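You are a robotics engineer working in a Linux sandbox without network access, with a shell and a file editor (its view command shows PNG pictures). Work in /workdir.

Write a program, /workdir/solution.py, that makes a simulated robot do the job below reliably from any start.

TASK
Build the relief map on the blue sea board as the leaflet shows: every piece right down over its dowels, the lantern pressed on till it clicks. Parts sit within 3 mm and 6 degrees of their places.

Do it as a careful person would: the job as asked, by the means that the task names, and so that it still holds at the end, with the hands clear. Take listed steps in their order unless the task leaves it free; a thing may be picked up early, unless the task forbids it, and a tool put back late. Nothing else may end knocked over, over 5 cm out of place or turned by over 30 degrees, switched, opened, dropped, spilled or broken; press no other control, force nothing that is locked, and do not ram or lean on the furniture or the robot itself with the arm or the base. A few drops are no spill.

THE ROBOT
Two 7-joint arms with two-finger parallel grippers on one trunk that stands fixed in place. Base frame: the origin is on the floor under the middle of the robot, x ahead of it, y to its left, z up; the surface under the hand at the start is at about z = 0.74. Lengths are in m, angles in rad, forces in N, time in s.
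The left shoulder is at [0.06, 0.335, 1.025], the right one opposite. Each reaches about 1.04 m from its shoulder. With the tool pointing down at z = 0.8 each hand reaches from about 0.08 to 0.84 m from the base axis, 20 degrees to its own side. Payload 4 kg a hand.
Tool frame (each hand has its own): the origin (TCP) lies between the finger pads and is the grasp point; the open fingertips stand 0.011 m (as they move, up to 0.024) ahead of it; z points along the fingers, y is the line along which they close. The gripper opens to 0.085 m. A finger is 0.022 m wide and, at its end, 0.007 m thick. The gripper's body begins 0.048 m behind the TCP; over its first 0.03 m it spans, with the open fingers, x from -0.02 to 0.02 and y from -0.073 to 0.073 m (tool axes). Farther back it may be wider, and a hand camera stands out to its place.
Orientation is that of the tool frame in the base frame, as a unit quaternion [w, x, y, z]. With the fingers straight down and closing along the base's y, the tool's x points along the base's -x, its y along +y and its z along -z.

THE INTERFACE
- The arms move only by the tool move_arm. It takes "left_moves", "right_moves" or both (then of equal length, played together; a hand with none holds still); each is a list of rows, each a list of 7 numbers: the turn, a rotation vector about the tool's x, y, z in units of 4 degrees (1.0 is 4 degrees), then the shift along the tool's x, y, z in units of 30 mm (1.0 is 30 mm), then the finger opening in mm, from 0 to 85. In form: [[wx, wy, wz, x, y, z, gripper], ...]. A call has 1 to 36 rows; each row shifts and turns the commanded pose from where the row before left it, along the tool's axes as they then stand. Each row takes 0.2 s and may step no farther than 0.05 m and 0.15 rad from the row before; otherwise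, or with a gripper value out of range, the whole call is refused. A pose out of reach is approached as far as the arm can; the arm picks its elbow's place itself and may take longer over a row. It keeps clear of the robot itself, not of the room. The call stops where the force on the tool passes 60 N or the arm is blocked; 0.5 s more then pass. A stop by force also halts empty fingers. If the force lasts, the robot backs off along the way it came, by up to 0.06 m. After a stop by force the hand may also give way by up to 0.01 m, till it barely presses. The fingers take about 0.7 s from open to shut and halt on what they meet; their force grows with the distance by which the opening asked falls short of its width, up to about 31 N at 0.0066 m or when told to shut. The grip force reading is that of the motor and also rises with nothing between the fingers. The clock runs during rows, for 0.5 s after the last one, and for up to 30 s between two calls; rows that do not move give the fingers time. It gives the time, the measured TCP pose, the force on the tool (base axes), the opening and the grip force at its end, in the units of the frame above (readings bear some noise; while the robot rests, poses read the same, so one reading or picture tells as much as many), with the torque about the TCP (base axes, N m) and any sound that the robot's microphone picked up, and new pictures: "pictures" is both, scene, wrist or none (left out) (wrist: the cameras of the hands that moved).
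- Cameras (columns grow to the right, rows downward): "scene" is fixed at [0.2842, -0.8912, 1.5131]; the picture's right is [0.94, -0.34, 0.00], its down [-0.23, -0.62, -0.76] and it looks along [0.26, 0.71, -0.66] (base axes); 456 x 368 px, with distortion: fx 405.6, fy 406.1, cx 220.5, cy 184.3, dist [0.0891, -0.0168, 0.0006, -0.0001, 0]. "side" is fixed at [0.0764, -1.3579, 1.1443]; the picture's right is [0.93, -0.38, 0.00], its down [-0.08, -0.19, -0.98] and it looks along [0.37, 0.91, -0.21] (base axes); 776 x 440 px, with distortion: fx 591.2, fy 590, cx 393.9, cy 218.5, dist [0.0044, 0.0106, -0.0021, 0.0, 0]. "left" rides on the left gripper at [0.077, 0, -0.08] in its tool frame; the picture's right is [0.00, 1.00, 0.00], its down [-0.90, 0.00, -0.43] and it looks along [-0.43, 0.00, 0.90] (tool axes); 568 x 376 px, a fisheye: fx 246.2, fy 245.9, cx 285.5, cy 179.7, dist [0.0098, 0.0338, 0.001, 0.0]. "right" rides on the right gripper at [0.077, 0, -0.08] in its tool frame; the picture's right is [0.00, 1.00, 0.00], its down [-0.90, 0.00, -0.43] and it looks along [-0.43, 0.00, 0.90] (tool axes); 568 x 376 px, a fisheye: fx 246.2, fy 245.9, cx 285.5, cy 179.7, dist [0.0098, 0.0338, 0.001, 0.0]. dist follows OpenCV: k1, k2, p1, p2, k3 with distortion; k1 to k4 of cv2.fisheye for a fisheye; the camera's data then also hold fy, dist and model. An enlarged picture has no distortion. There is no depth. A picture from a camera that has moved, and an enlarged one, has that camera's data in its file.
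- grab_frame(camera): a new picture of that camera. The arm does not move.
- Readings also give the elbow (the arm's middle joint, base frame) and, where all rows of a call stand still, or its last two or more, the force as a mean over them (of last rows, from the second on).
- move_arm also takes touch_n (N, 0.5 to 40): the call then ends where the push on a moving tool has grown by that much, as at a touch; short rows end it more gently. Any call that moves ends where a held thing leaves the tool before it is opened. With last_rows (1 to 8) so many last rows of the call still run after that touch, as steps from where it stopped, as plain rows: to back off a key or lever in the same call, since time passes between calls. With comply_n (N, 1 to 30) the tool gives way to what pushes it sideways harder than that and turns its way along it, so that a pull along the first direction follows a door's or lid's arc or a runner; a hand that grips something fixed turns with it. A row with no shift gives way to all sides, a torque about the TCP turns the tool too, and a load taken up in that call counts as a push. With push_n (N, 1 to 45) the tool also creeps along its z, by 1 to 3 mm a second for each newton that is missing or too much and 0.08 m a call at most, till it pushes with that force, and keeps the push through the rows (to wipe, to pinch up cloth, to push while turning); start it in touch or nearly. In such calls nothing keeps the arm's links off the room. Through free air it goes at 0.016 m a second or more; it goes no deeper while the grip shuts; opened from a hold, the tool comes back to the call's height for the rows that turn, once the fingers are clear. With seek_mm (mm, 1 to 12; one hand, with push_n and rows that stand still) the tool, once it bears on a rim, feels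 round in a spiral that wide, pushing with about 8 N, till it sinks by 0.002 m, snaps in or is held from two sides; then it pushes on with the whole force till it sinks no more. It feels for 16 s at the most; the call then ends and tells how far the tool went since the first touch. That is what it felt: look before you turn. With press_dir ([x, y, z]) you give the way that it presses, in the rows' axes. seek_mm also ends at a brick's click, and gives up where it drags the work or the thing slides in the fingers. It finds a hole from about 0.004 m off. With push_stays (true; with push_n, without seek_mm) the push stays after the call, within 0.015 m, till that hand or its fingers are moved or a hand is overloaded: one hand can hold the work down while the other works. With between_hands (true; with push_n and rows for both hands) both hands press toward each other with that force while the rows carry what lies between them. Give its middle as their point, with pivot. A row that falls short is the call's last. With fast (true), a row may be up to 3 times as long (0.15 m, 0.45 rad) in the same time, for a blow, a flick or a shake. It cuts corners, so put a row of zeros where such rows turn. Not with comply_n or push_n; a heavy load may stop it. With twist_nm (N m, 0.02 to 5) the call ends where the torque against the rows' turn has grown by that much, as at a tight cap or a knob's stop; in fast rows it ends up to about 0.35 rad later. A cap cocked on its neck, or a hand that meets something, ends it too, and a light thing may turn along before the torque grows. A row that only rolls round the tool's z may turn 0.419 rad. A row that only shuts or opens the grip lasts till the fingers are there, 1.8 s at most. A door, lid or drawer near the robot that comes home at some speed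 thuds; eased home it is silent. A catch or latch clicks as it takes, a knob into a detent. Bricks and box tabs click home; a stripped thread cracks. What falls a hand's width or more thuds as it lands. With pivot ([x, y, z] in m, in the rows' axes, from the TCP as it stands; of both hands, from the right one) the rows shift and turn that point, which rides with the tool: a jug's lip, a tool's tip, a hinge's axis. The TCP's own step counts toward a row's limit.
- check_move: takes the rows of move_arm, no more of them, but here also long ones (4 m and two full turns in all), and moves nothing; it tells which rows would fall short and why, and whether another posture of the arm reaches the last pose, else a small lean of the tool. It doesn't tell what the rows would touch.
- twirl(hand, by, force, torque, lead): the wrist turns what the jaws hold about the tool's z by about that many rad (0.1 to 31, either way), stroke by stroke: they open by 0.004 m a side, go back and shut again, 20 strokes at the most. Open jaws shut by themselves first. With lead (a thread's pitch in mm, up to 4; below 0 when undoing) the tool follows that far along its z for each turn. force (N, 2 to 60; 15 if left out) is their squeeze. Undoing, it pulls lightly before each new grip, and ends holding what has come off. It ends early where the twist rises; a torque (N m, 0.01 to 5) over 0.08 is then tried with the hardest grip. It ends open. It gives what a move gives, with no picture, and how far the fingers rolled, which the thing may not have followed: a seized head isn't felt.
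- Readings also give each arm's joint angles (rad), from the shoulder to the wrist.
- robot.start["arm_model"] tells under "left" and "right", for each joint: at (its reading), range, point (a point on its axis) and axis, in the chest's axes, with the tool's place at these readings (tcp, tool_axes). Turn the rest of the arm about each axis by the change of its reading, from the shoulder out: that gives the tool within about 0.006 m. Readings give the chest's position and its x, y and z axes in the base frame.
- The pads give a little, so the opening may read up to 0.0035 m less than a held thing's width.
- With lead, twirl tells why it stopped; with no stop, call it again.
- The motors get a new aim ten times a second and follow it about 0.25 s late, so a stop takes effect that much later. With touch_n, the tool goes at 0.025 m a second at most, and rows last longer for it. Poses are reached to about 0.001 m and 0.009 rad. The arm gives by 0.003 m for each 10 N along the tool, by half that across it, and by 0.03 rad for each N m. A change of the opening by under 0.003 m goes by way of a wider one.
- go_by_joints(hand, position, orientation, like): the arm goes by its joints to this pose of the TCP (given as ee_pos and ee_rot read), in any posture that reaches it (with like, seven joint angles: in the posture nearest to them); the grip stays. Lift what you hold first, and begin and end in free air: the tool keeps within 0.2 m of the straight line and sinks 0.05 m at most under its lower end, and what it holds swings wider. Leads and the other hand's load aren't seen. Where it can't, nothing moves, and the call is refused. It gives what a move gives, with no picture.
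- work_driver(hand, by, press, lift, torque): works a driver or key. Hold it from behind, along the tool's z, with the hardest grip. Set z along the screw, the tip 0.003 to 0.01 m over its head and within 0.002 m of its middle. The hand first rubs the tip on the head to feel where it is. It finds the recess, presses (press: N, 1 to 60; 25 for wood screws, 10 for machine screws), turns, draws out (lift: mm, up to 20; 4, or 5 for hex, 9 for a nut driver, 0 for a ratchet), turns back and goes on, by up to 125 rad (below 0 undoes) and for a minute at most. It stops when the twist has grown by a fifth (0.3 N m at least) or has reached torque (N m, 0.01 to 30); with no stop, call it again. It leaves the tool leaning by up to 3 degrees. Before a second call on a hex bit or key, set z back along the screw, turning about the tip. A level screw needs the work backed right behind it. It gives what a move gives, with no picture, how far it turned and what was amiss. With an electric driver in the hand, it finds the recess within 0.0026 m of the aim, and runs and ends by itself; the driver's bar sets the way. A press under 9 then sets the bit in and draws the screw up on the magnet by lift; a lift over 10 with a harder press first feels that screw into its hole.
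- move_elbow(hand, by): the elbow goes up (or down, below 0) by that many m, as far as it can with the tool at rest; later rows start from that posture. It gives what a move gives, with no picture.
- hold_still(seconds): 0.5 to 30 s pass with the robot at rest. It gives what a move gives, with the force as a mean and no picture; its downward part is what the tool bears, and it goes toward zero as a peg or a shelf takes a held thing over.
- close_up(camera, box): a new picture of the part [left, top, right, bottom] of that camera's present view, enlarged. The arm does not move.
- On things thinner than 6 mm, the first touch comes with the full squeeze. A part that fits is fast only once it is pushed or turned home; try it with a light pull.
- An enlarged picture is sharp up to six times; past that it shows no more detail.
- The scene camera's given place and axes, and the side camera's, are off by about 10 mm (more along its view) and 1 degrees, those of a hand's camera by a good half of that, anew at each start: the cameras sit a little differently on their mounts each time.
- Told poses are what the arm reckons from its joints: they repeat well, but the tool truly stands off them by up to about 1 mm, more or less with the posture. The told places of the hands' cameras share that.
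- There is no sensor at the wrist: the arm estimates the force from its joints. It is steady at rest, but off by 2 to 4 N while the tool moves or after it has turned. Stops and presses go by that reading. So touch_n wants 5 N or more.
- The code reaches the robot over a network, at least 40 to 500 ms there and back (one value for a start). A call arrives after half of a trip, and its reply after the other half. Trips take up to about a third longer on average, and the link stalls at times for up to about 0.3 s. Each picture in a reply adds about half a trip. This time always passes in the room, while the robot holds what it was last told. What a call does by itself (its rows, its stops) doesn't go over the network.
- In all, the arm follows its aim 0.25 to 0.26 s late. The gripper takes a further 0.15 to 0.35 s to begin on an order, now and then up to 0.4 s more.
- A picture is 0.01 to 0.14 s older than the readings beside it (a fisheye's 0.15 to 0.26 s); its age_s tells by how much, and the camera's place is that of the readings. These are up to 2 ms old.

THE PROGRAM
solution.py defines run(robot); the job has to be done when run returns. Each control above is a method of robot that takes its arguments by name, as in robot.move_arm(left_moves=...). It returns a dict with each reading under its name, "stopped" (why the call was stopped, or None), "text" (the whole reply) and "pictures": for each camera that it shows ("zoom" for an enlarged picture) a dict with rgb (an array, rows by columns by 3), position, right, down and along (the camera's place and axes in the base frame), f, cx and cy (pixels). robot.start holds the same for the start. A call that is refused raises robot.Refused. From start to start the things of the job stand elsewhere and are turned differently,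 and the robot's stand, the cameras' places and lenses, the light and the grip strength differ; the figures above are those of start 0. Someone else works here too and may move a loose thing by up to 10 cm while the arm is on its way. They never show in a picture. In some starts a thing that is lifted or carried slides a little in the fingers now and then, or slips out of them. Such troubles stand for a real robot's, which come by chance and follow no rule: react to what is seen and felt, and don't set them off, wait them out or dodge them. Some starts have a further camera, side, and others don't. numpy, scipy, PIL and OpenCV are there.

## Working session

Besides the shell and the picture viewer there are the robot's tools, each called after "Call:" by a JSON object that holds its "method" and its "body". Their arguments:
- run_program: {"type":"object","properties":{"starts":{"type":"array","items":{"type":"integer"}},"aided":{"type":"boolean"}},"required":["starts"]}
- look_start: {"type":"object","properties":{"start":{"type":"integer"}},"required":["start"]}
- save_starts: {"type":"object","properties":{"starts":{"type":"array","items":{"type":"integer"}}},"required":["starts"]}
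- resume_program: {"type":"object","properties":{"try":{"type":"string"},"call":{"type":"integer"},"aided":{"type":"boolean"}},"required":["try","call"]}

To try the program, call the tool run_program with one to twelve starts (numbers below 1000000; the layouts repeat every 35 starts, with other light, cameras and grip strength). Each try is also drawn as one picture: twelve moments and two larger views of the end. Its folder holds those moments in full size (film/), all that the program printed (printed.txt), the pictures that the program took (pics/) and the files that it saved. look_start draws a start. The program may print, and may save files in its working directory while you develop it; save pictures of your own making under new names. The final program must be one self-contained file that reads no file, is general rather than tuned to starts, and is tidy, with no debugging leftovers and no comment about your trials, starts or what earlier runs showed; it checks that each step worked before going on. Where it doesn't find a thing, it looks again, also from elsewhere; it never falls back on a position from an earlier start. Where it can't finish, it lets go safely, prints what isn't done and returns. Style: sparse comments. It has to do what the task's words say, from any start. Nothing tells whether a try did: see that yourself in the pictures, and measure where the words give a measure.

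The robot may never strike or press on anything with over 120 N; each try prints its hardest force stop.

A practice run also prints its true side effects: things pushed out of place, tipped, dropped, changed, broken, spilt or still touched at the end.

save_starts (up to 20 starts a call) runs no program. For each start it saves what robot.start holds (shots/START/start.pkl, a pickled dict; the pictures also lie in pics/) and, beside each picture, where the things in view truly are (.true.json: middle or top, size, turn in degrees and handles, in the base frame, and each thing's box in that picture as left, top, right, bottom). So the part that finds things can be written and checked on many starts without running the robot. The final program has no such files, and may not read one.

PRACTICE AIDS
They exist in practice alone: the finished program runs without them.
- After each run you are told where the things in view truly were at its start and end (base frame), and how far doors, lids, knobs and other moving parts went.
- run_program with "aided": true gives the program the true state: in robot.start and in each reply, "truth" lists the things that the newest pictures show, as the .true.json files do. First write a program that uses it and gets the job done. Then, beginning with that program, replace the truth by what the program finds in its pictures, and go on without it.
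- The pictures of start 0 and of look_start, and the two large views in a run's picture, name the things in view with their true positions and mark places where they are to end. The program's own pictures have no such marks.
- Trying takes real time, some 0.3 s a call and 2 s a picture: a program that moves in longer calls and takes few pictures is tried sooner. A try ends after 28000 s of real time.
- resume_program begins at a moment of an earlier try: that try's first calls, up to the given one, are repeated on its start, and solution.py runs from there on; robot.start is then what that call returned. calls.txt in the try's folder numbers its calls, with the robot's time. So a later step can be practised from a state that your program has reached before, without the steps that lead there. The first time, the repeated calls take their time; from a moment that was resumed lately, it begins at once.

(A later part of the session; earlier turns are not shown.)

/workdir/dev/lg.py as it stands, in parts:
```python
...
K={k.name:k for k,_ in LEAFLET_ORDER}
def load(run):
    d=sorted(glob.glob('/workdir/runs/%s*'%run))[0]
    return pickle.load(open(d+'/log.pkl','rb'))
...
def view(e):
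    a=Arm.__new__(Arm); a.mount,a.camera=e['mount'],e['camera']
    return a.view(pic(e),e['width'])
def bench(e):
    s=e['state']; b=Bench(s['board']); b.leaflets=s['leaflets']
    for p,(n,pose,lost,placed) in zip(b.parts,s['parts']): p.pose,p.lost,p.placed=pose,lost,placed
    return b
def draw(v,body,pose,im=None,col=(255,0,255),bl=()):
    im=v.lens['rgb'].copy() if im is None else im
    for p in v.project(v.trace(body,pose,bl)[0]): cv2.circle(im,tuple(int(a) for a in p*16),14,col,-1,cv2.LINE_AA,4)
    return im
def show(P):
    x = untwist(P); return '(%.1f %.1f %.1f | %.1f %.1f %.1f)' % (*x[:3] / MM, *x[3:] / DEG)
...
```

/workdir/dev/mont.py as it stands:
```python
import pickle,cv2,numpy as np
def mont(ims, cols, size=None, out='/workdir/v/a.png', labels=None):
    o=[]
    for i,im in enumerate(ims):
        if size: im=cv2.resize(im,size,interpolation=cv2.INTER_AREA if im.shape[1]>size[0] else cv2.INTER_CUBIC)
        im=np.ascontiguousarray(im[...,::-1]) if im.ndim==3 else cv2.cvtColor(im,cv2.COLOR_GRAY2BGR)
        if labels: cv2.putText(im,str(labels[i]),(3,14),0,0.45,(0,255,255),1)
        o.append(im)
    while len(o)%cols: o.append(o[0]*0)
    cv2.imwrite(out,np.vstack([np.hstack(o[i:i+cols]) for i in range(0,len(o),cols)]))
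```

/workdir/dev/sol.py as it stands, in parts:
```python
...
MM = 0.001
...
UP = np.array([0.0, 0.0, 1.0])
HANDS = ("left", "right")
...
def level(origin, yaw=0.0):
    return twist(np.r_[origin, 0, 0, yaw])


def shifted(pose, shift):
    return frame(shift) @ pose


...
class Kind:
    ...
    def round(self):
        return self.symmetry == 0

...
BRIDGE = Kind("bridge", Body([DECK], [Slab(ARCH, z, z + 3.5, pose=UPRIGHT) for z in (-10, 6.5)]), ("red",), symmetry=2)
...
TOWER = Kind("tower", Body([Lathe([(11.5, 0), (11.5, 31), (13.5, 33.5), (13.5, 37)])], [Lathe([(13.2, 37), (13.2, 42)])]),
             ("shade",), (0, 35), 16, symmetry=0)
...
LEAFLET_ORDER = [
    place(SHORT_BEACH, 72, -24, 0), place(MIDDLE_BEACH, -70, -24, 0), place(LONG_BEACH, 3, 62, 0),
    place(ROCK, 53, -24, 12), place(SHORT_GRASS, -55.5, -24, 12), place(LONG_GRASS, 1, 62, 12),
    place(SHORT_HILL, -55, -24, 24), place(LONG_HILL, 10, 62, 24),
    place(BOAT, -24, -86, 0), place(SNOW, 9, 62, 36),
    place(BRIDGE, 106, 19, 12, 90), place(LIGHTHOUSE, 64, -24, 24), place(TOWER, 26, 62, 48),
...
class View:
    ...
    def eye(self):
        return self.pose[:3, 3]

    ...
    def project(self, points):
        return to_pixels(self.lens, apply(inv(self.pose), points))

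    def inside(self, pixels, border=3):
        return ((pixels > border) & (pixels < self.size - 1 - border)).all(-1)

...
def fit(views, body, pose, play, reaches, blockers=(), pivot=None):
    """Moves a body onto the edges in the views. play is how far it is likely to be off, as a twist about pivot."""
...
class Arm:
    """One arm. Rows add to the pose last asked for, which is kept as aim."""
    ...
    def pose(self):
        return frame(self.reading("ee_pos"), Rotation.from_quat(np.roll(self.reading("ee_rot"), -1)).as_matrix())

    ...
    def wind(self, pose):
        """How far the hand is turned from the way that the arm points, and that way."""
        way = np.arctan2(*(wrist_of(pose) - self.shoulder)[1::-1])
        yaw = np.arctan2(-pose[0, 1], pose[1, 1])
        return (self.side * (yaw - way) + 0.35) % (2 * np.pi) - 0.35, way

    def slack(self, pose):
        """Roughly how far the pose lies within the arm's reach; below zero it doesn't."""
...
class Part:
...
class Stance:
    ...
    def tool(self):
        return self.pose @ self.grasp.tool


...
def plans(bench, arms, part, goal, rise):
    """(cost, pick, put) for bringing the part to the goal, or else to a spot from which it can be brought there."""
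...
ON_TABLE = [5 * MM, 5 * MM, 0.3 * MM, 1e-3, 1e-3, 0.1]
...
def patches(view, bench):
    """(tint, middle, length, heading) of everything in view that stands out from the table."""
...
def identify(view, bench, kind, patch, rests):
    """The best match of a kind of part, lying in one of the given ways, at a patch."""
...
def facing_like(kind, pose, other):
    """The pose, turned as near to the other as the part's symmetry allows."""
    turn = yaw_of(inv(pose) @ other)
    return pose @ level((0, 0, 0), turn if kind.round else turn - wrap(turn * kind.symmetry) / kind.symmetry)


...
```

Call:
{"method": "run_program", "body": {"starts": [7,11,3]}}

```text
start 7: the program ran to its end; ended at 553 s after 229 calls; force stops 0; side effects: none; picture: runs/011_start7/film.png
truly, at the start (base frame, m): long beach layer middle [0.506, 0.18, 0.746], turned 5.0 degrees; middle beach layer middle [0.424, 0.349, 0.746], turned 43.0 degrees; short beach layer middle [0.398, -0.111, 0.746], turned 92.0 degrees; long grass layer middle [0.677, 0.266, 0.746], turned 1.0 degrees; short grass layer middle [0.726, -0.315, 0.746], turned -112.0 degrees; rock layer middle [0.544, -0.274, 0.746], turned 138.0 degrees; long hill layer middle [0.745, 0.414, 0.746], turned 101.0 degrees; short hill layer middle [0.592, -0.575, 0.746], turned -15.0 degrees; snow layer middle [0.618, 0.355, 0.746], turned 153.0 degrees; model tree middle [0.567, -0.348, 0.762], turned 171.0 degrees; model tree middle [0.876, -0.321, 0.762], turned -76.0 degrees; model tree middle [0.661, -0.402, 0.762], turned -146.0 degrees; model tree middle [0.735, -0.423, 0.762], turned -166.0 degrees; castle tower middle [0.797, -0.299, 0.761], turned 26.0 degrees; model lighthouse middle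 [0.334, -0.414, 0.768], turned -83.0 degrees; model bridge middle [0.655, -0.311, 0.751], turned 80.0 degrees
truly, at the end (base frame, m): long beach layer middle [0.679, -0.031, 0.766], turned -90.0 degrees; middle beach layer middle [0.593, 0.04, 0.766], turned -90.0 degrees; short beach layer middle [0.593, -0.102, 0.766], turned -90.0 degrees; long grass layer middle [0.68, -0.029, 0.778], turned -90.0 degrees; short grass layer middle [0.592, 0.026, 0.778], turned -90.0 degrees; rock layer middle [0.594, -0.083, 0.778], turned -90.0 degrees; long hill layer middle [0.679, -0.039, 0.79], turned -90.0 degrees; short hill layer middle [0.594, 0.025, 0.79], turned -90.0 degrees; snow layer middle [0.68, -0.038, 0.802], turned -90.0 degrees; model tree middle [0.567, -0.348, 0.762], turned 171.0 degrees; model tree middle [0.876, -0.321, 0.762], turned -76.0 degrees; model tree middle [0.661, -0.402, 0.762], turned -146.0 degrees; model tree middle [0.735, -0.423, 0.762], turned -166.0 degrees; castle tower middle [0.797, -0.299, 0.761], turned 26.0 degrees; model lighthouse middle [0.593, -0.094, 0.812], turned -173.0 degrees; model bridge middle [0.637, -0.136, 0.783], turned 0.0 degrees
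[229] SETBACK the tower is not to be seen
[229] SETBACK the tower is not to be seen
[229] SETBACK the tower is not to be seen
[229] SETBACK the tower is not to be seen
real 1006 s, cpu 15 s, 163 calls, 61 views

start 11: the program ran to its end; ended at 328 s after 150 calls; force stops 0; side effects: none; picture: runs/011_start11/film.png
truly, at the start (base frame, m): long beach layer middle [0.579, 0.222, 0.746], turned -177.0 degrees; middle beach layer middle [0.441, 0.4, 0.746], turned -140.0 degrees; short beach layer middle [0.577, -0.193, 0.746], turned -168.0 degrees; long grass layer middle [0.685, 0.316, 0.746], turned 13.0 degrees; short grass layer middle [0.52, -0.304, 0.746], turned -153.0 degrees; rock layer middle [0.643, -0.283, 0.746], turned -86.0 degrees; long hill layer middle [0.617, 0.522, 0.746], turned -158.0 degrees; short hill layer middle [0.413, -0.512, 0.746], turned 103.0 degrees; snow layer middle [0.556, 0.319, 0.746], turned 91.0 degrees; model tree middle [0.391, 0.003, 0.762], turned 2.0 degrees; model tree middle [0.333, -0.4, 0.762], turned 171.0 degrees; model tree middle [0.398, -0.239, 0.762], turned 20.0 degrees; model tree middle [0.5, -0.493, 0.762], turned -17.0 degrees; castle tower middle [0.559, -0.401, 0.761], turned -114.0 degrees; model lighthouse middle [0.881, -0.402, 0.768], turned 98.0 degrees; model bridge middle [0.714, -0.44, 0.751], turned 85.0 degrees
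truly, at the end (base frame, m): long beach layer middle [0.68, 0.017, 0.766], turned -90.0 degrees; middle beach layer middle [0.594, 0.091, 0.766], turned -90.0 degrees; short beach layer middle [0.593, -0.053, 0.766], turned -90.0 degrees; long grass layer middle [0.679, 0.019, 0.778], turned -90.0 degrees; short grass layer middle [0.593, 0.075, 0.778], turned -90.0 degrees; rock layer middle [0.593, -0.034, 0.778], turned -90.0 degrees; long hill layer middle [0.609, 0.466, 0.746], turned -157.0 degrees; short hill layer middle [0.593, 0.074, 0.79], turned -89.0 degrees; snow layer middle [0.556, 0.319, 0.746], turned 91.0 degrees; model tree middle [0.391, 0.003, 0.762], turned 2.0 degrees; model tree middle [0.333, -0.4, 0.762], turned 171.0 degrees; model tree middle [0.398, -0.239, 0.762], turned 20.0 degrees; model tree middle [0.5, -0.493, 0.762], turned -17.0 degrees; castle tower middle [0.559, -0.401, 0.761], turned -114.0 degrees; model lighthouse middle [0.881, -0.402, 0.768], turned 98.0 degrees; model bridge middle [0.714, -0.44, 0.751], turned 85.0 degrees
[148] SETBACK the fingers met something over the long hill: fell short
[150] SETBACK the long hill is not where it was
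[150] SETBACK the long hill is not to be seen
[150] SETBACK the long hill is not to be seen
real 574 s, cpu 13 s, 106 calls, 44 views

start 3: the program ran to its end; ended at 512 s after 203 calls; force stops 0; side effects: rl bridge is still touched; picture: runs/011_start3/film.png
truly, at the start (base frame, m): long beach layer middle [0.63, 0.243, 0.746], turned 177.0 degrees; middle beach layer middle [0.508, 0.394, 0.746], turned 85.0 degrees; short beach layer middle [0.456, -0.256, 0.746], turned 120.0 degrees; long grass layer middle [0.78, 0.348, 0.746], turned -2.0 degrees; short grass layer middle [0.602, -0.276, 0.746], turned -57.0 degrees; rock layer middle [0.68, -0.388, 0.746], turned -61.0 degrees; long hill layer middle [0.875, 0.432, 0.746], turned 177.0 degrees; short hill layer middle [0.479, 0.03, 0.746], turned 92.0 degrees; snow layer middle [0.635, 0.462, 0.746], turned -176.0 degrees; model tree middle [0.464, -0.376, 0.762], turned -114.0 degrees; model tree middle [0.84, -0.305, 0.762], turned 128.0 degrees; model tree middle [0.561, -0.188, 0.762], turned 86.0 degrees; model tree middle [0.682, -0.243, 0.762], turned 82.0 degrees; castle tower middle [0.66, -0.497, 0.761], turned -132.0 degrees; model lighthouse middle [0.815, -0.443, 0.768], turned 98.0 degrees; model bridge middle [0.775, -0.191, 0.751], turned 136.0 degrees
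truly, at the end (base frame, m): long beach layer middle [0.728, 0.017, 0.766], turned -90.0 degrees; middle beach layer middle [0.642, 0.089, 0.766], turned -90.0 degrees; short beach layer middle [0.642, -0.052, 0.766], turned -90.0 degrees; long grass layer middle [0.729, 0.019, 0.778], turned -90.0 degrees; short grass layer middle [0.642, 0.075, 0.778], turned -91.0 degrees; rock layer middle [0.642, -0.034, 0.778], turned -91.0 degrees; long hill layer middle [0.728, 0.009, 0.79], turned -91.0 degrees; short hill layer middle [0.643, 0.074, 0.79], turned -90.0 degrees; snow layer middle [0.729, 0.01, 0.802], turned -90.0 degrees; model tree middle [0.464, -0.376, 0.762], turned -114.0 degrees; model tree middle [0.84, -0.305, 0.762], turned 128.0 degrees; model tree middle [0.561, -0.188, 0.762], turned 86.0 degrees; model tree middle [0.682, -0.243, 0.762], turned 82.0 degrees; castle tower middle [0.66, -0.497, 0.761], turned -132.0 degrees; model lighthouse middle [0.815, -0.443, 0.768], turned 98.0 degrees; model bridge middle [0.776, -0.19, 0.751], turned 136.0 degrees
[61] SETBACK stopped on the way: fell short
[62] SETBACK stopped on the way: fell short
[186] SETBACK stopped on the way: fell short
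[203] SETBACK no clear way
real 871 s, cpu 22 s, 150 calls, 53 views
```

```bash
cd /workdir/runs; grep -v aligned 011_start7/notes.txt | cut -c1-140 | awk 'NR<6 || NR>23'; echo; tail -12 011_start11/notes.txt | cut -c1-140; echo; grep -n -B2 -A3 SETBACK 011_start3/notes.txt | cut -c1-120; head -5 011_start3/notes.txt 011_start11/notes.txt
```

```text
[9] calibration 4 0.3957344455052668
[11] leaflet [ 0.01  0.16 -0.02  0.   -0.    0.02] 0.7662037037037037 432
[26] calibration 8 0.5434867866755269
[28] leaflet [ 0.01  0.16 -0.02 -0.    0.    0.02] 0.6889400921658986 434
[34] missing ['tower']
[68]   off (0.1 0.2 60.7 | 0.1 0.3 0.3)
[70]   down stopped in row 31 (right hand): the force on the tool changed by as much as was asked; the commanded pose now lies on the row's 
[73]   set 0.94 183 (-0.5 -0.0 0.6 | -0.0 -0.0 0.3) board 0.90 259 (0.7 -0.1 -0.2 | 0.0 -0.1 -0.0)
[73] == rock
[75] take right lean 20 moved [-0.42  0.4  -0.26] 0.1
[78] width 35.0 of 34.9 30.9 [ 0.   1.  -0.3]
[81]   hold 0.95 76 (0.1 -0.5 0.7 | 0.1 -1.0 -0.4) board 0.82 50 (0.2 -0.6 -0.0 | 0.1 -0.0 0.1)
[81]   off (-0.6 -0.8 27.5 | 0.0 -1.2 -0.1)
[83]   down stopped in row 7 (right hand): the force on the tool changed by as much as was asked; the commanded pose now lies on the row's l
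[85]   hold 0.92 76 (-0.2 1.1 0.4 | 0.4 -0.0 0.1) board 0.90 50 (-0.3 -0.7 -0.4 | 0.1 0.0 0.2)
[85]   off (0.1 0.5 24.1 | 0.2 -0.3 -0.4)
[87]   down stopped in row 5 (right hand): the force on the tool changed by as much as was asked; the commanded pose now lies on the row's l
[89]   hold 0.91 76 (-0.3 1.2 0.5 | 0.2 -0.1 -0.1) board 0.84 50 (-0.4 -0.9 -0.8 | 0.1 0.0 0.3)
[89]   off (-0.7 -0.2 26.8 | 0.0 0.0 0.1)
[91]   down stopped in row 15 (right hand): the force on the tool changed by as much as was asked; the commanded pose now lies on the row's 
[93]   hold 0.89 76 (-0.4 1.0 0.0 | 0.5 0.6 -0.1) board 0.83 66 (0.5 0.3 -0.5 | -0.1 0.1 -0.3)
[93]   off (-0.1 -0.5 4.5 | 0.8 0.1 0.5)
[95]   down None (0.1 -0.3 2.4 | 0.1 -0.1 -0.0) [-5.3 -2.6  4.8] [-0.11 -0.2   0.21]
[99]   set 0.91 94 (-0.5 0.1 1.8 | -0.7 1.4 0.2) board 0.79 67 (0.2 0.5 -0.4 | -0.1 0.0 -0.2)
[99] == short grass
[101] take right lean 20 moved [0.62 0.69 0.29] -0.1
[104] width 42.6 of 42.0 31.2 [0.3 0.4 1.9]
[106]   hold 1.00 95 (0.1 0.3 0.3 | 0.7 0.3 -0.1) board 0.91 43 (0.6 -0.2 -0.8 | 0.1 -0.3 0.2)
[106]   off (0.3 2.7 40.8 | 0.6 0.7 -0.4)
[108]   down None (-0.2 1.0 1.7 | 0.3 0.5 -0.1) [ 0.8 -0.8  6.8] [-0.22 -0.18 -0.09]
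[111]   set 0.95 107 (-0.5 -0.2 2.6 | 0.7 0.9 -0.5) board 0.82 57 (-0.1 0.8 -1.0 | 0.1 -0.2 0.5)
[111] == long grass
[114] take left lean 10 moved [-0.75 -1.51 -0.88] -0.1
[117] width 47.9 of 47.5 30.8 [-2.  -0.8 -0.4]
[119]   hold 0.92 164 (-0.3 -0.1 0.3 | 0.4 -0.0 -0.0) board 0.87 110 (-0.7 -0.2 0.2 | 0.0 0.1 0.0)
[119]   off (1.6 -0.6 51.7 | 0.1 -0.2 0.1)
[121]   down None (1.1 -0.2 1.3 | -0.1 -0.2 -0.0) [ 0.2 -5.4  0.2] [0.06 0.07 0.19]
[124]   set 0.90 162 (-1.0 -0.0 0.3 | -0.9 -0.6 -0.3) board 0.92 118 (-0.2 0.1 0.7 | -0.1 0.3 0.1)
[124] == short hill
[127] take right lean 0 moved [ 0.09 -0.13  0.51] 0.2
[130] width 31.9 of 32.1 30.3 [ 0.  -0.7  1.6]
[132]   hold 0.98 87 (-0.7 0.9 0.3 | -0.0 0.2 0.3) board 0.98 64 (-0.0 0.7 0.5 | 0.0 0.0 0.1)
[132]   off (-0.4 -1.5 27.7 | 0.0 0.3 0.4)
[134]   down None (-0.5 -1.0 1.3 | -0.2 0.2 -0.1) [-2.9 -0.3  1.6] [0.02 0.24 0.11]
[137]   set 0.90 101 (-0.7 0.3 0.2 | -0.4 0.8 -0.1) board 0.98 101 (-0.3 0.3 0.3 | 0.0 0.0 0.1)
[137] == long hill
[140] take left lean 20 moved [-0.65 -0.37 -0.32] -0.1
[143] width 40.7 of 40.4 30.7 [ 0.2 -0.3  0. ]
[145]   hold 0.98 109 (-1.9 1.1 -0.1 | 0.5 -0.1 -0.4) board 0.92 38 (-0.9 -0.1 0.0 | 0.1 0.1 0.0)
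[145]   off (-0.6 -0.0 39.8 | 0.1 -0.2 -0.1)
[147]   down None (0.7 -0.7 0.8 | 0.0 -0.1 -0.2) [ 0.9 -2.8  1.4] [0.09 0.07 0.17]
[150]   set 0.96 103 (-0.9 0.0 0.3 | -0.2 -0.7 0.2) board 1.00 73 (-0.8 -0.2 0.3 | 0.0 0.0 0.0)
[150] == boat
[153] take right lean 20 moved [ 0.93 -0.32  0.54] 0.1
[156] width 22.0 of 21.7 30.4 [ 0.2 -1.4  1. ]
[158]   hold 0.92 50 (-0.0 1.4 0.8 | 0.6 -0.2 -0.3) board 1.00 11 (-0.0 0.2 -0.0 | 0.0 0.0 0.0)
[158]   off (0.3 1.8 18.4 | 0.6 -0.2 -0.4)
[160]   down None (0.6 0.4 0.9 | -0.0 -0.1 0.2) [ 0.3 -1.9  1.9] [-0.16 -0.08 -0.16]
[163]   set 0.96 104 (-0.2 -0.6 -0.0 | -0.1 0.2 0.2) board 0.95 37 (-0.1 0.3 0.1 | -0.0 0.0 0.1)
[163] == snow
[166] take left lean -15 moved [-0.24  1.25 -0.82] -0.1
[169] width 33.1 of 33.3 31.1 [0.6 0.2 1.4]
[171]   hold 0.98 97 (-0.7 0.5 -0.2 | 0.1 -0.1 -0.2) board 0.89 109 (-0.4 -0.0 0.3 | -0.0 -0.0 -0.0)
[171]   off (-0.6 1.1 26.1 | 0.1 0.0 -0.3)
[173]   down None (0.0 0.2 0.1 | 0.2 -0.2 0.1) [ 2.1 -2.5  2.9] [-0.03 -0.02 -0.04]
[176]   set 0.97 118 (-0.5 -0.6 0.1 | 0.0 -0.1 0.1) board 0.94 167 (-0.8 0.1 0.3 | -0.1 0.2 0.0)
[176] == bridge
[179] take right lean 10 moved [-0.21 -0.45  0.91] 0.0
[182] width 20.1 of 20.0 31.5 [-0.3  0.   0.2]
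[185]   hold 0.96 50 (-1.1 0.6 1.0 | 0.3 1.0 0.3) board 0.93 29 (0.5 0.0 -0.4 | 0.0 0.1 0.0)
[185]   off (-1.0 1.9 18.5 | 0.4 1.1 0.1)
[187]   down None (-0.3 0.5 3.3 | 0.4 0.3 0.1) [ 0.8 -0.7  4.4] [-0.02  0.21  0.06]
[189]   hold 0.96 50 (-0.2 -0.1 0.4 | 0.3 0.0 -0.0) board 0.90 31 (0.2 0.1 -0.1 | 0.1 0.1 0.1)
[189]   off (-0.5 0.2 6.8 | 0.7 0.5 0.0)
[191]   down None (-0.1 0.2 3.0 | 0.2 0.5 -0.0) [-0.4 -0.8  4.2] [0.14 0.02 0.  ]
[193]   hold 0.96 50 (0.3 -0.3 0.4 | 0.2 -0.1 -0.1) board 0.87 31 (0.3 0.2 -0.1 | 0.1 0.1 0.1)
[193]   off (-0.1 0.9 6.6 | 0.5 0.5 0.0)
[195]   down None (0.1 0.5 3.1 | 0.4 0.3 -0.1) [-0.3 -1.9  4.7] [0.1  0.17 0.13]
[197]   hold 0.96 52 (-0.1 -0.1 0.3 | 0.2 0.1 0.0) board 0.90 30 (0.3 0.1 -0.2 | 0.0 0.1 0.1)
[197]   off (0.2 1.1 7.3 | 0.7 0.2 -0.1)
[199]   down None (0.3 0.7 3.2 | 0.5 0.4 -0.0) [-0.1  1.   3. ] [-0.02  0.34  0.08]
[203]   set 0.96 94 (0.1 0.1 2.0 | -0.3 0.6 -0.1) board 0.95 40 (0.3 0.1 -0.2 | 0.3 0.2 0.2)
[203] == lighthouse
[206] take right lean 20 moved [-0.04  1.08 -0.04] -0.0
[209] width 25.1 of 26.0 30.5 [ 0.2  1.6 -0.3]
[212]   hold 0.90 72 (-1.0 -0.7 0.6 | 0.2 -0.0 -0.1) board 0.97 87 (0.2 0.4 -0.1 | -0.0 0.1 0.1)
[212]   off (-2.4 0.1 18.6 | 0.1 0.2 0.1)
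[214]   down None (-0.2 1.3 2.6 | -0.2 0.1 0.2) [-2.5 -1.2  1.8] [-0.12 -0.01  0.03]
[216]   hold 0.89 74 (-0.1 -1.1 0.5 | -1.0 0.2 -0.3) board 0.97 88 (0.4 0.3 -0.1 | 0.0 0.1 0.1)
[216]   off (-0.8 0.8 7.0 | -1.7 0.6 -0.0)
[218]   down None (-0.2 1.1 2.1 | -0.5 -0.1 0.2) [-2.6 -1.8  2.1] [0.04 0.01 0.05]
[220]   hold 0.91 75 (-0.5 -1.0 0.2 | -0.9 0.2 -0.3) board 0.97 89 (0.2 0.3 -0.2 | -0.0 0.1 0.1)
[220]   off (-0.2 1.0 5.6 | -1.3 0.2 0.0)
[222]   down None (-0.4 1.1 2.6 | -0.4 0.2 0.0) [-1.3 -0.7  1.9] [-0.26  0.09  0.2 ]
[224]   hold 0.96 79 (-0.5 -1.7 0.6 | -1.5 0.6 -0.2) board 0.97 89 (0.3 0.2 -0.1 | 0.0 0.1 0.1)
[224]   off (-0.6 1.1 6.3 | -2.3 0.8 0.0)
[226]   down None (-0.1 0.1 0.5 | 0.0 0.3 -0.1) [-1.2  0.3  4.5] [-0.17 -0.15  0.08]
[229]   set 0.87 102 (0.3 -0.4 0.8 | 0.2 -0.4 0.0) board 0.97 115 (0.1 0.3 0.2 | -0.0 0.1 0.1)
[229] == tower
[229] SETBACK the tower is not to be seen
[229] SETBACK the tower is not to be seen
[229] SETBACK the tower is not to be seen
[229] SETBACK the tower is not to be seen

[136]   down stopped in row 6 (right hand): the force on the tool changed by as much as was asked; the commanded pose now lies on the row's 
[138]   hold 0.95 87 (1.0 -0.1 -0.3 | 0.1 -0.2 0.1) board 0.85 48 (-0.2 0.4 0.3 | -0.0 0.0 -0.0)
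[138]   off (-1.7 -2.8 24.2 | 0.3 -0.5 0.5)
[139]   aligned (0.1 -0.3 25.3 | 0.1 0.1 0.4)
[140]   down None (-0.4 -0.1 0.5 | 0.2 0.0 0.4) [1.  0.3 3.4] [-0.01  0.2   0.  ]
[143]   set 0.94 106 (0.9 -0.3 1.1 | -0.4 -1.5 -0.4) board 0.94 67 (-0.7 0.6 0.2 | 0.1 -0.0 0.2)
[143] == long hill
[146] take left lean 0 moved [0.62 1.15 1.64] 0.0
[148] SETBACK the fingers met something over the long hill: fell short
[150] SETBACK the long hill is not where it was
[150] SETBACK the long hill is not to be seen
[150] SETBACK the long hill is not to be seen

21-[59]   set 1.00 145 (0.5 -0.4 0.8 | 0.3 -0.0 -0.0) board 0.95 91 (0.4 -0.1 -0.4 | -0.1 0.0 0.0)
22-[59] == long beach
23:[61] SETBACK stopped on the way: fell short
24:[62] SETBACK stopped on the way: fell short
25-[64] take right lean 40 moved [ 1.18 -1.81 -0.4 ] 0.0
26-[67] width 54.3 of 53.8 38.7 [ 0.2 -0.3  2.9]
27-[69]   hold 0.94 162 (-0.9 -1.0 -0.2 | 0.0 -0.1 -1.0) board 0.93 167 (-0.5 -0.4 0.4 | -0.0 0.0 0.1)
--
99-[177] take left lean 10 moved [ 0.52 -1.27  0.41] 0.2
100-[180] width 33.1 of 33.3 38.5 [-1.  -0.6  1.8]
101:[186] SETBACK stopped on the way: fell short
102-[188] take right lean 30 moved [-0.93 -0.27  0.81] -1.1
103-[191] width 33.1 of 33.2 38.7 [0.5 0.6 2.1]
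104-[193]   hold 1.00 78 (-0.2 -0.4 0.1 | -0.1 0.3 -0.0) board 0.93 28 (0.6 -0.6 0.2 | 0.1 0.0 -0.1)
--
110-[200] take right lean 20 moved [0.75 0.44 0.58] -0.0
111-[203] width 20.0 of 20.0 38.5 [-0.2 -0.1  1.7]
112:[203] SETBACK no clear way
==> 011_start3/notes.txt <==
[9] calibration 4 0.49898248365631026
[11] leaflet [ 0.03  0.19 -0.02 -0.   -0.    0.01] 0.7785888077858881 411
[26] calibration 8 0.6853672844719804
[28] leaflet [ 0.03  0.18 -0.02 -0.    0.    0.02] 0.727906976744186 430
[34] missing []

==> 011_start11/notes.txt <==
[9] calibration 4 0.3444296239040486
[11] leaflet [-0.03  0.19 -0.02  0.   -0.   -0.02] 0.7424593967517401 431
[26] calibration 8 0.4851083401741684
[28] leaflet [-0.03  0.19 -0.02  0.    0.   -0.01] 0.6666666666666666 405
[34] missing ['tower']
```

```bash
cd /workdir/dev; python - <<'E'
from lg import *
L=load('011_start7')
for e in L['views'][::2]:
    c=L['calls'][e['ncall']-1]; v=view(e)
    print(e['n'],e['arm'][0],e['load'],'view-read',show(inv(c['pose'])@v.tool),'read-goal',show(inv(c['goal'])@c['pose']),'view-goal',show(inv(c['goal'])@v.tool))
e=L['views'][20]; print({k:v for k,v in e['pic'].items() if k!='rgb'})
for c in L['calls']:
    if c['r']: print(c['text']); break
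E
```

```text
3 l None view-read (-0.1 -0.2 0.2 | 0.0 0.0 -0.0) read-goal (0.8 0.8 0.1 | 0.0 0.1 -0.2) view-goal (0.6 0.6 0.3 | 0.0 0.2 -0.3)
7 l None view-read (-0.1 -1.4 0.4 | 0.1 0.2 0.0) read-goal (-0.2 -0.3 -0.2 | 0.0 -0.1 -0.1) view-goal (-0.2 -1.7 0.2 | 0.1 0.1 -0.1)
11 l None view-read (-1.0 -1.2 -0.4 | 0.0 0.1 0.1) read-goal (0.1 0.1 0.2 | 0.2 -0.2 -0.1) view-goal (-0.9 -1.1 -0.2 | 0.2 -0.1 -0.0)
15 l None view-read (-0.2 -1.5 -0.0 | 0.1 0.1 0.0) read-goal (-0.3 -0.5 0.1 | 0.1 0.1 0.2) view-goal (-0.5 -2.0 0.0 | 0.1 0.2 0.2)
20 r None view-read (0.2 -0.1 -0.3 | 0.1 -0.1 0.0) read-goal (-0.0 0.3 0.5 | -0.1 0.1 -0.1) view-goal (0.2 0.2 0.2 | -0.0 0.0 -0.1)
24 r None view-read (0.4 -1.2 -0.2 | 0.0 -0.0 -0.0) read-goal (0.3 0.2 -0.1 | 0.3 -0.1 0.1) view-goal (0.7 -1.0 -0.3 | 0.4 -0.1 0.1)
28 r None view-read (0.5 -1.5 -0.0 | 0.1 -0.0 0.0) read-goal (-0.0 0.4 0.6 | 0.2 -0.2 0.1) view-goal (0.5 -1.0 0.6 | 0.3 -0.2 0.1)
32 r None view-read (0.2 -1.5 -0.0 | 0.1 -0.1 0.1) read-goal (0.5 0.2 1.2 | 0.1 -0.1 -0.0) view-goal (0.7 -1.3 1.2 | 0.2 -0.2 0.0)
36 r None view-read (-0.0 -1.2 -0.2 | 0.1 -0.1 0.0) read-goal (0.6 0.4 0.7 | -0.1 -0.1 -0.2) view-goal (0.6 -0.8 0.4 | 0.1 -0.2 -0.1)
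46 r None view-read (0.9 -0.5 0.0 | -0.0 0.0 0.0) read-goal (-1.3 0.0 1.7 | 0.1 0.1 0.0) view-goal (-0.4 -0.5 1.7 | 0.1 0.2 0.0)
55 l middle beach view-read (0.4 -0.7 0.4 | 0.1 0.2 0.1) read-goal (0.8 0.6 -0.6 | -0.1 -0.1 -0.2) view-goal (1.2 -0.1 -0.2 | -0.0 0.1 -0.1)
63 r None view-read (0.1 -0.1 -0.0 | -0.0 -0.0 -0.1) read-goal (0.6 -1.5 1.7 | -0.0 0.1 0.2) view-goal (0.7 -1.6 1.7 | -0.1 0.1 0.2)
73 r None view-read (0.7 -0.6 -0.0 | 0.1 -0.1 0.1) read-goal (0.7 0.2 -0.3 | 0.0 0.0 -0.0) view-goal (1.4 -0.4 -0.3 | 0.1 -0.1 0.1)
81 r rock view-read (0.0 -1.1 -0.2 | -0.0 -0.0 0.1) read-goal (-0.7 -0.2 -0.1 | 0.1 0.2 -0.3) view-goal (-0.7 -1.3 -0.3 | 0.1 0.2 -0.2)
89 r rock view-read (-0.3 -1.2 -0.4 | 0.0 0.0 0.1) read-goal (-0.0 0.3 -0.0 | 0.1 -0.1 0.0) view-goal (-0.3 -0.9 -0.4 | 0.1 -0.1 0.1)
99 r None view-read (-0.3 -1.0 -0.5 | 0.1 -0.1 0.1) read-goal (-0.1 -0.2 0.3 | 0.0 -0.1 -0.1) view-goal (-0.4 -1.2 -0.2 | 0.1 -0.3 -0.0)
106 r short grass view-read (0.8 -1.1 0.3 | 0.1 -0.0 -0.0) read-goal (0.0 0.6 -0.5 | 0.1 0.2 0.1) view-goal (0.8 -0.4 -0.2 | 0.2 0.1 0.0)
114 l None view-read (-0.8 -1.5 -0.2 | 0.1 0.1 0.0) read-goal (0.0 0.0 0.0 | 0.0 -0.3 -0.0) view-goal (-0.8 -1.4 -0.1 | 0.2 -0.2 -0.0)
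124 l None view-read (-1.0 -0.6 -0.3 | 0.1 0.1 0.0) read-goal (-1.2 0.6 -0.6 | -0.0 0.1 -0.0) view-goal (-2.2 -0.0 -1.0 | 0.0 0.2 -0.0)
132 r short hill view-read (-0.2 -1.1 -0.3 | 0.1 -0.0 0.1) read-goal (0.3 0.6 -1.2 | 0.1 -0.2 -0.2) view-goal (0.1 -0.5 -1.5 | 0.1 -0.2 -0.1)
140 l None view-read (0.4 -0.6 0.5 | 0.1 0.1 -0.1) read-goal (1.4 -1.3 0.1 | 0.1 0.1 0.4) view-goal (1.8 -1.9 0.5 | 0.2 0.3 0.3)
150 l None view-read (-1.2 -0.5 -0.3 | 0.1 -0.0 0.0) read-goal (-0.6 0.7 -0.1 | 0.1 0.2 -0.3) view-goal (-1.7 0.2 -0.4 | 0.2 0.2 -0.3)
158 r boat view-read (0.8 -0.4 -0.2 | 0.1 0.1 -0.1) read-goal (0.9 0.1 -1.8 | 0.0 0.1 0.0) view-goal (1.7 -0.3 -2.0 | 0.1 0.2 -0.0)
166 l None view-read (-0.9 -1.1 0.3 | 0.1 -0.0 -0.0) read-goal (-1.2 0.2 0.0 | -0.2 -0.2 -0.2) view-goal (-2.1 -0.9 0.3 | -0.0 -0.2 -0.2)
176 l None view-read (0.3 -0.8 0.2 | 0.1 0.1 0.0) read-goal (1.5 -0.0 -0.0 | -0.0 0.2 -0.1) view-goal (1.8 -0.8 0.2 | 0.1 0.3 -0.1)
185 r bridge view-read (0.2 -0.4 0.0 | -0.0 -0.1 0.0) read-goal (0.3 0.3 -1.9 | -0.2 0.0 0.2) view-goal (0.6 -0.0 -1.9 | -0.2 -0.0 0.2)
193 r bridge view-read (-0.2 -0.3 -0.4 | -0.0 -0.1 0.1) read-goal (0.1 0.6 -1.6 | 0.0 -0.0 -0.1) view-goal (-0.0 0.3 -2.0 | -0.0 -0.1 -0.1)
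203 r None view-read (0.3 -0.2 -0.3 | -0.0 -0.0 -0.0) read-goal (-0.4 -0.0 -2.2 | -0.2 0.0 -0.0) view-goal (-0.1 -0.3 -2.4 | -0.2 -0.0 -0.0)
212 r lighthouse view-read (0.3 -0.1 -0.0 | -0.0 -0.1 0.1) read-goal (0.4 1.3 -3.0 | -0.2 0.2 -0.2) view-goal (0.7 1.1 -3.0 | -0.2 0.1 -0.1)
220 r lighthouse view-read (0.4 0.2 -0.0 | 0.1 0.0 0.1) read-goal (-0.1 0.2 -1.5 | 0.0 0.0 0.0) view-goal (0.3 0.4 -1.5 | 0.1 0.0 0.1)
229 r None view-read (0.5 -0.4 0.1 | 0.1 -0.1 0.0) read-goal (0.6 -0.2 0.6 | -0.0 -0.2 0.1) view-goal (1.0 -0.6 0.7 | 0.0 -0.2 0.1)
{'position': array([0.6 , 0.08, 0.94]), 'right': array([ 0.99, -0.11, -0.  ]), 'down': array([-0.11, -0.99,  0.1 ]), 'along': array([-0.01, -0.09, -1.  ]), 'f': 411.1, 'cx': 282.5, 'cy': 169.4, 'age_s': 0.23}
t: 182.7
left_ee_pos: [0.3595, 0.5593, 1.01]
left_ee_rot: [0.001, 0.718, -0.696, 0.0]
left_wrist_force: [-0.4, -0.7, -0.1]
left_mean force: [-0.42, -0.65, -0.14]
left_torque: [0.12, -0.18, -0.18]
left_grip_width: 0.0638
left_grip_force: 0.1
left_joint angles: [0.03, 0.255, 0.866, 1.768, -0.206, 1.215, 2.433]
left_elbow: [0.1709, 0.3341, 1.4311]
right_ee_pos: [0.6778, -0.0359, 0.7816]
right_ee_rot: [-0.001, 0.717, 0.697, 0.003]
right_wrist_force: [-1.0, 0.2, 2.8]
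right_mean force: [-2.49, -0.59, 6.97]
right_torque: [0.06, -0.21, 0.03]
right_grip_width: 0.0547
right_grip_force: 31.0
right_joint angles: [0.173, 1.365, -1.164, 0.714, 1.126, 1.468, 0.721]
right_elbow: [0.466, -0.269, 1.1158]
right joints allow a turn about the tool's z of: [4.014, -2.269]
chest position: [-0.0, -0.0, 1.0248]
chest axes: [[1.0, 0.0, 0.0], [0.0, 1.0, 0.0], [0.0, 0.0, 1.0]]
stopped in row 31 (right hand): the force on the tool changed by as much as was asked; the commanded pose now lies on the row's line, as far along as the tool got
```

```bash
cd /workdir/dev; python - <<'E'
from lg import *
np.set_printoptions(precision=4,suppress=True,linewidth=200)
for run in ('011_start7','011_start11','011_start3'):
  L=load(run)
  for h in HANDS:
    A=[];b=[]
    for e in L['views']:
        if e['arm']!=h: continue
        c=L['calls'][e['ncall']-1]; v=view(e)
        A.append(np.c_[np.eye(3),c['pose'][:3,:3]]); b.append(v.tool[:3,3]-c['pose'][:3,3])
    A=np.concatenate(A); b=np.concatenate(b); x=np.linalg.lstsq(A,b,rcond=None)[0]
    print(run,h,(x*1000).round(2),'rms',(np.std((b-A@x).reshape(-1,3),0)*1000).round(2))
  for i,c in enumerate(L['calls']):
    if c['r']=='fell short':
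        print(' short',c['arm'],c['n'],c['goal'][:3,3],c['goal'][:3,2],show(inv(c['goal'])@c['pose']),[l for l in c['text'].split('\n') if c['arm']+'_joint' in l or ':' not in l or l.startswith('row') or c['arm']+'_wrist' in l])
S=pickle.load(open('../shots/0/start.pkl','rb')); print(S['left_ee_pos'],S['left_ee_rot'],S['pictures']['left']['position'].tolist(),S['pictures']['left']['right'].tolist())
print(L['views'][20]['pic']['position'].tolist(),L['views'][20]['pic']['right'].tolist(),L['calls'][20]['pose'][:3,3].tolist())
E
```

```text
011_start7 left [-0.15  0.73 -0.16 -0.43 -0.67 -0.11] rms [0.15 0.2  0.16]
011_start7 right [ 0.26  0.57 -0.46  0.43 -0.77 -0.6 ] rms [0.17 0.17 0.16]
 short right 9 [ 0.5971 -0.0967  0.8483] [-0.2431  0.1539 -0.9577] (-0.6 2.0 -3.7 | -0.3 0.2 0.1) ['right_wrist_force: [0.7, 0.3, 0.3]', 'right_joint angles: [-0.093, 1.335, -1.44, 0.932, 1.011, 1.655, 1.782]']
011_start11 left [-0.17 -0.38 -0.49  0.08  0.2  -0.61] rms [0.16 0.12 0.25]
011_start11 right [-0.41 -0.05 -0.03 -0.63  0.43 -0.07] rms [0.17 0.18 0.2 ]
 short left 9 [0.6161 0.5227 0.7655] [ 0.0003  0.0008 -1.    ] (1.2 0.6 -5.1 | -0.3 0.1 0.3) ['left_wrist_force: [-0.6, 0.8, 2.8]', 'left_joint angles: [-0.176, 0.953, 0.316, 1.295, -0.325, 0.941, 0.281]']
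011_start3 left [-0.12 -0.66 -0.18 -0.32  0.41 -0.2 ] rms [0.16 0.15 0.18]
011_start3 right [-0.35 -0.26 -0.51 -0.34  0.26 -0.58] rms [0.12 0.17 0.2 ]
 short right 42 [0.6175 0.2424 0.821 ] [ 0.6403 -0.0558 -0.7661] (93.9 13.3 -124.3 | 0.4 0.0 0.2) ['right_wrist_force: [1.4, -1.7, 2.3]', 'right_joint angles: [1.098, 1.026, 0.272, 0.646, 0.405, 1.154, -1.187]']
 short right 8 [0.6175 0.2424 0.821 ] [ 0.6403 -0.0558 -0.7661] (-3.3 1.4 2.4 | -0.1 -0.4 -0.2) ['right_wrist_force: [2.5, -1.3, 2.4]', 'right_joint angles: [1.11, 1.23, 0.305, 0.716, 0.414, 0.941, -1.335]']
 short right 32 [0.5059 0.3461 0.8235] [ 0.0523  0.4973 -0.866 ] (1.4 -3.4 -4.6 | 0.5 0.3 0.3) ['right_wrist_force: [0.1, 0.2, -2.4]', 'right_joint angles: [0.661, 1.225, -0.735, 0.785, 0.499, 0.817, 0.396]']
[0.5255, 0.1387, 1.0206] [0.0, 0.001, 1.0, 0.0] [0.4489, 0.1394, 1.1005] [0.0006, 1.0, -0.0007]
[0.6465, 0.1284, 0.9384] [0.9931, -0.1175, 0.0025] [0.4555, -0.2577, 0.7655]
```

```bash
cd /workdir/dev; python - <<'E'
from lg import *
ims=[];lab=[]
for run,xy in (('011_start7',(.797,-.299)),('011_start11',(.559,-.401)),('011_start3',(.66,-.497)),('010',(.754,-.416))):
  L=load(run)
  for e in L['views'][:45]:
    if e['state'] is None: continue
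    v=view(e); P=level((*xy,e['state']['board'][2,3]-.02)); uv=v.project(P[:3,3]+[0,0,.02])
    if v.inside(uv,30) and e['n']>28 and len(ims)<24:
        b=bench(e); ps=[p for p in patches(v,b) if norm(p[1][:2]-xy)<.04]
        m=fit([v],TOWER.body,P,ON_TABLE,np.array([3,1.5,1])*MM)
        ids=[identify(v,b,TOWER,p,[np.eye(4)]) for p in ps]
        print(run,e['n'],[(p[0],round(p[2]*1000)) for p in ps],'true %.2f %d'%(m.share,m.count),show(inv(P)@m.pose),[i and '%.2f'%i.share for i in ids],'grain %.1f'%v.grain)
        u=uv.astype(int)
        for im in (v.lens['rgb'],draw(v,TOWER.body,m.pose)):
            ims.append(im[u[1]-30:u[1]+30,u[0]-30:u[0]+30]); lab.append(run[-3:]+' %d'%e['n'])
mont(ims,8,(190,190),labels=lab)
E
```

```text
011_start7 30 [('shade', 34), ('shade', 22)] true 0.61 44 (0.1 1.0 -0.0 | -0.0 -0.0 0.0) ['0.52', '0.50'] grain 6.6
011_start11 30 [('shade', 49)] true 0.78 50 (-0.8 -0.7 -0.0 | -0.0 0.0 0.0) ['0.78'] grain 9.9
011_start11 32 [('shade', 39), ('shade', 20)] true 0.50 40 (0.0 1.2 -0.0 | -0.0 0.0 0.0) ['0.57', '0.57'] grain 9.7
011_start3 30 [('shade', 33), ('shade', 15)] true 0.74 46 (-0.9 -0.1 -0.0 | -0.0 -0.0 0.0) ['0.74', '0.74'] grain 8.3
010 30 [('shade', 42)] true 1.00 25 (0.1 0.7 -0.0 | -0.0 -0.0 8.0) ['1.00'] grain 4.7
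```

View /workdir/v/a.png

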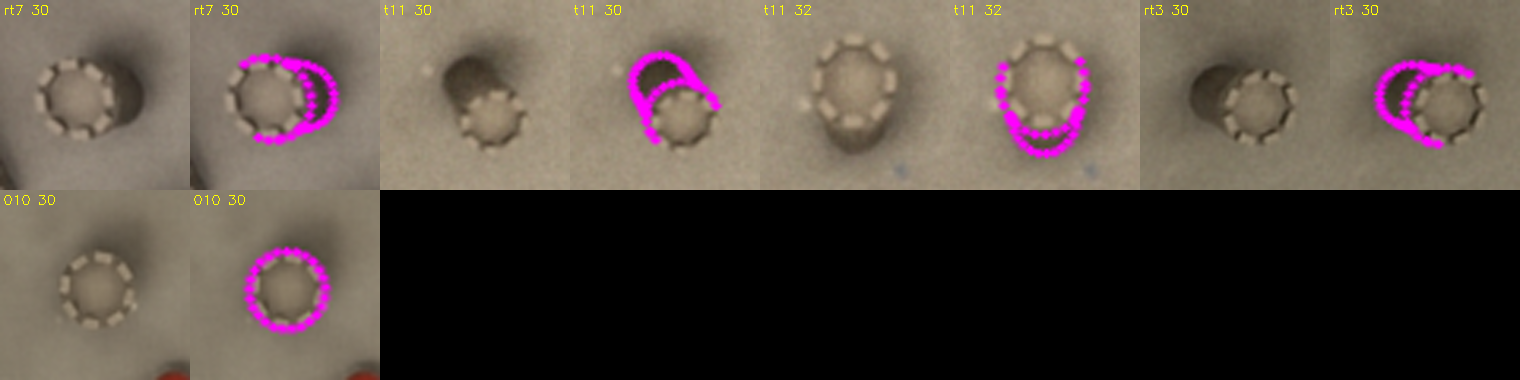

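```bash
cd /workdir/dev; python - <<'E'
from lg import *
import sol
L=load('011_start3'); e=L['views'][-1]; b=bench(e); b.parts=[Part(K[n],p,l,pl) for n,p,l,pl in L['end']['parts']]
class R: start=pickle.load(open('../shots/3/start.pkl','rb'))
arm=Arm(R,'right'); c=L['calls'][-1]; arm.aim=c['goal']; arm.reply=dict(R.start); arm.reply['right_grip_width']=.02; arm.opening=0
part=[p for p in b.parts if p.kind is BRIDGE][0]; arm.load=part; arm.held=inv(c['pose'])@part.pose
spot=LEAFLET_ORDER[10][1]; goal=facing_like(BRIDGE,b.board@spot,part.pose)
P=plans(b,[arm],part,b.board@spot,.03); cost,pick,put=P[0]; print(cost,pick.grasp.turn,put.grasp.turn,put.pose[:3,3],arm.wind(pick.tool),arm.wind(put.tool))
g=shifted(put.pose,.015*UP)@inv(arm.held); print(arm.slack(g),arm.wind(g),show(inv(put.tool)@g))
E
```

```text
0.009999999999999988 0.0 3.141592653589793 [ 0.69 -0.09  0.77] (np.float64(4.241264787609703), np.float64(0.3355923494018729)) (np.float64(3.59287671913264), np.float64(0.448649164859413))
-0.061420504232690964 (np.float64(0.3196680798653211), np.float64(0.3215263939612647)) (16.6 1.7 -11.7 | -62.1 0.1 168.7)
```

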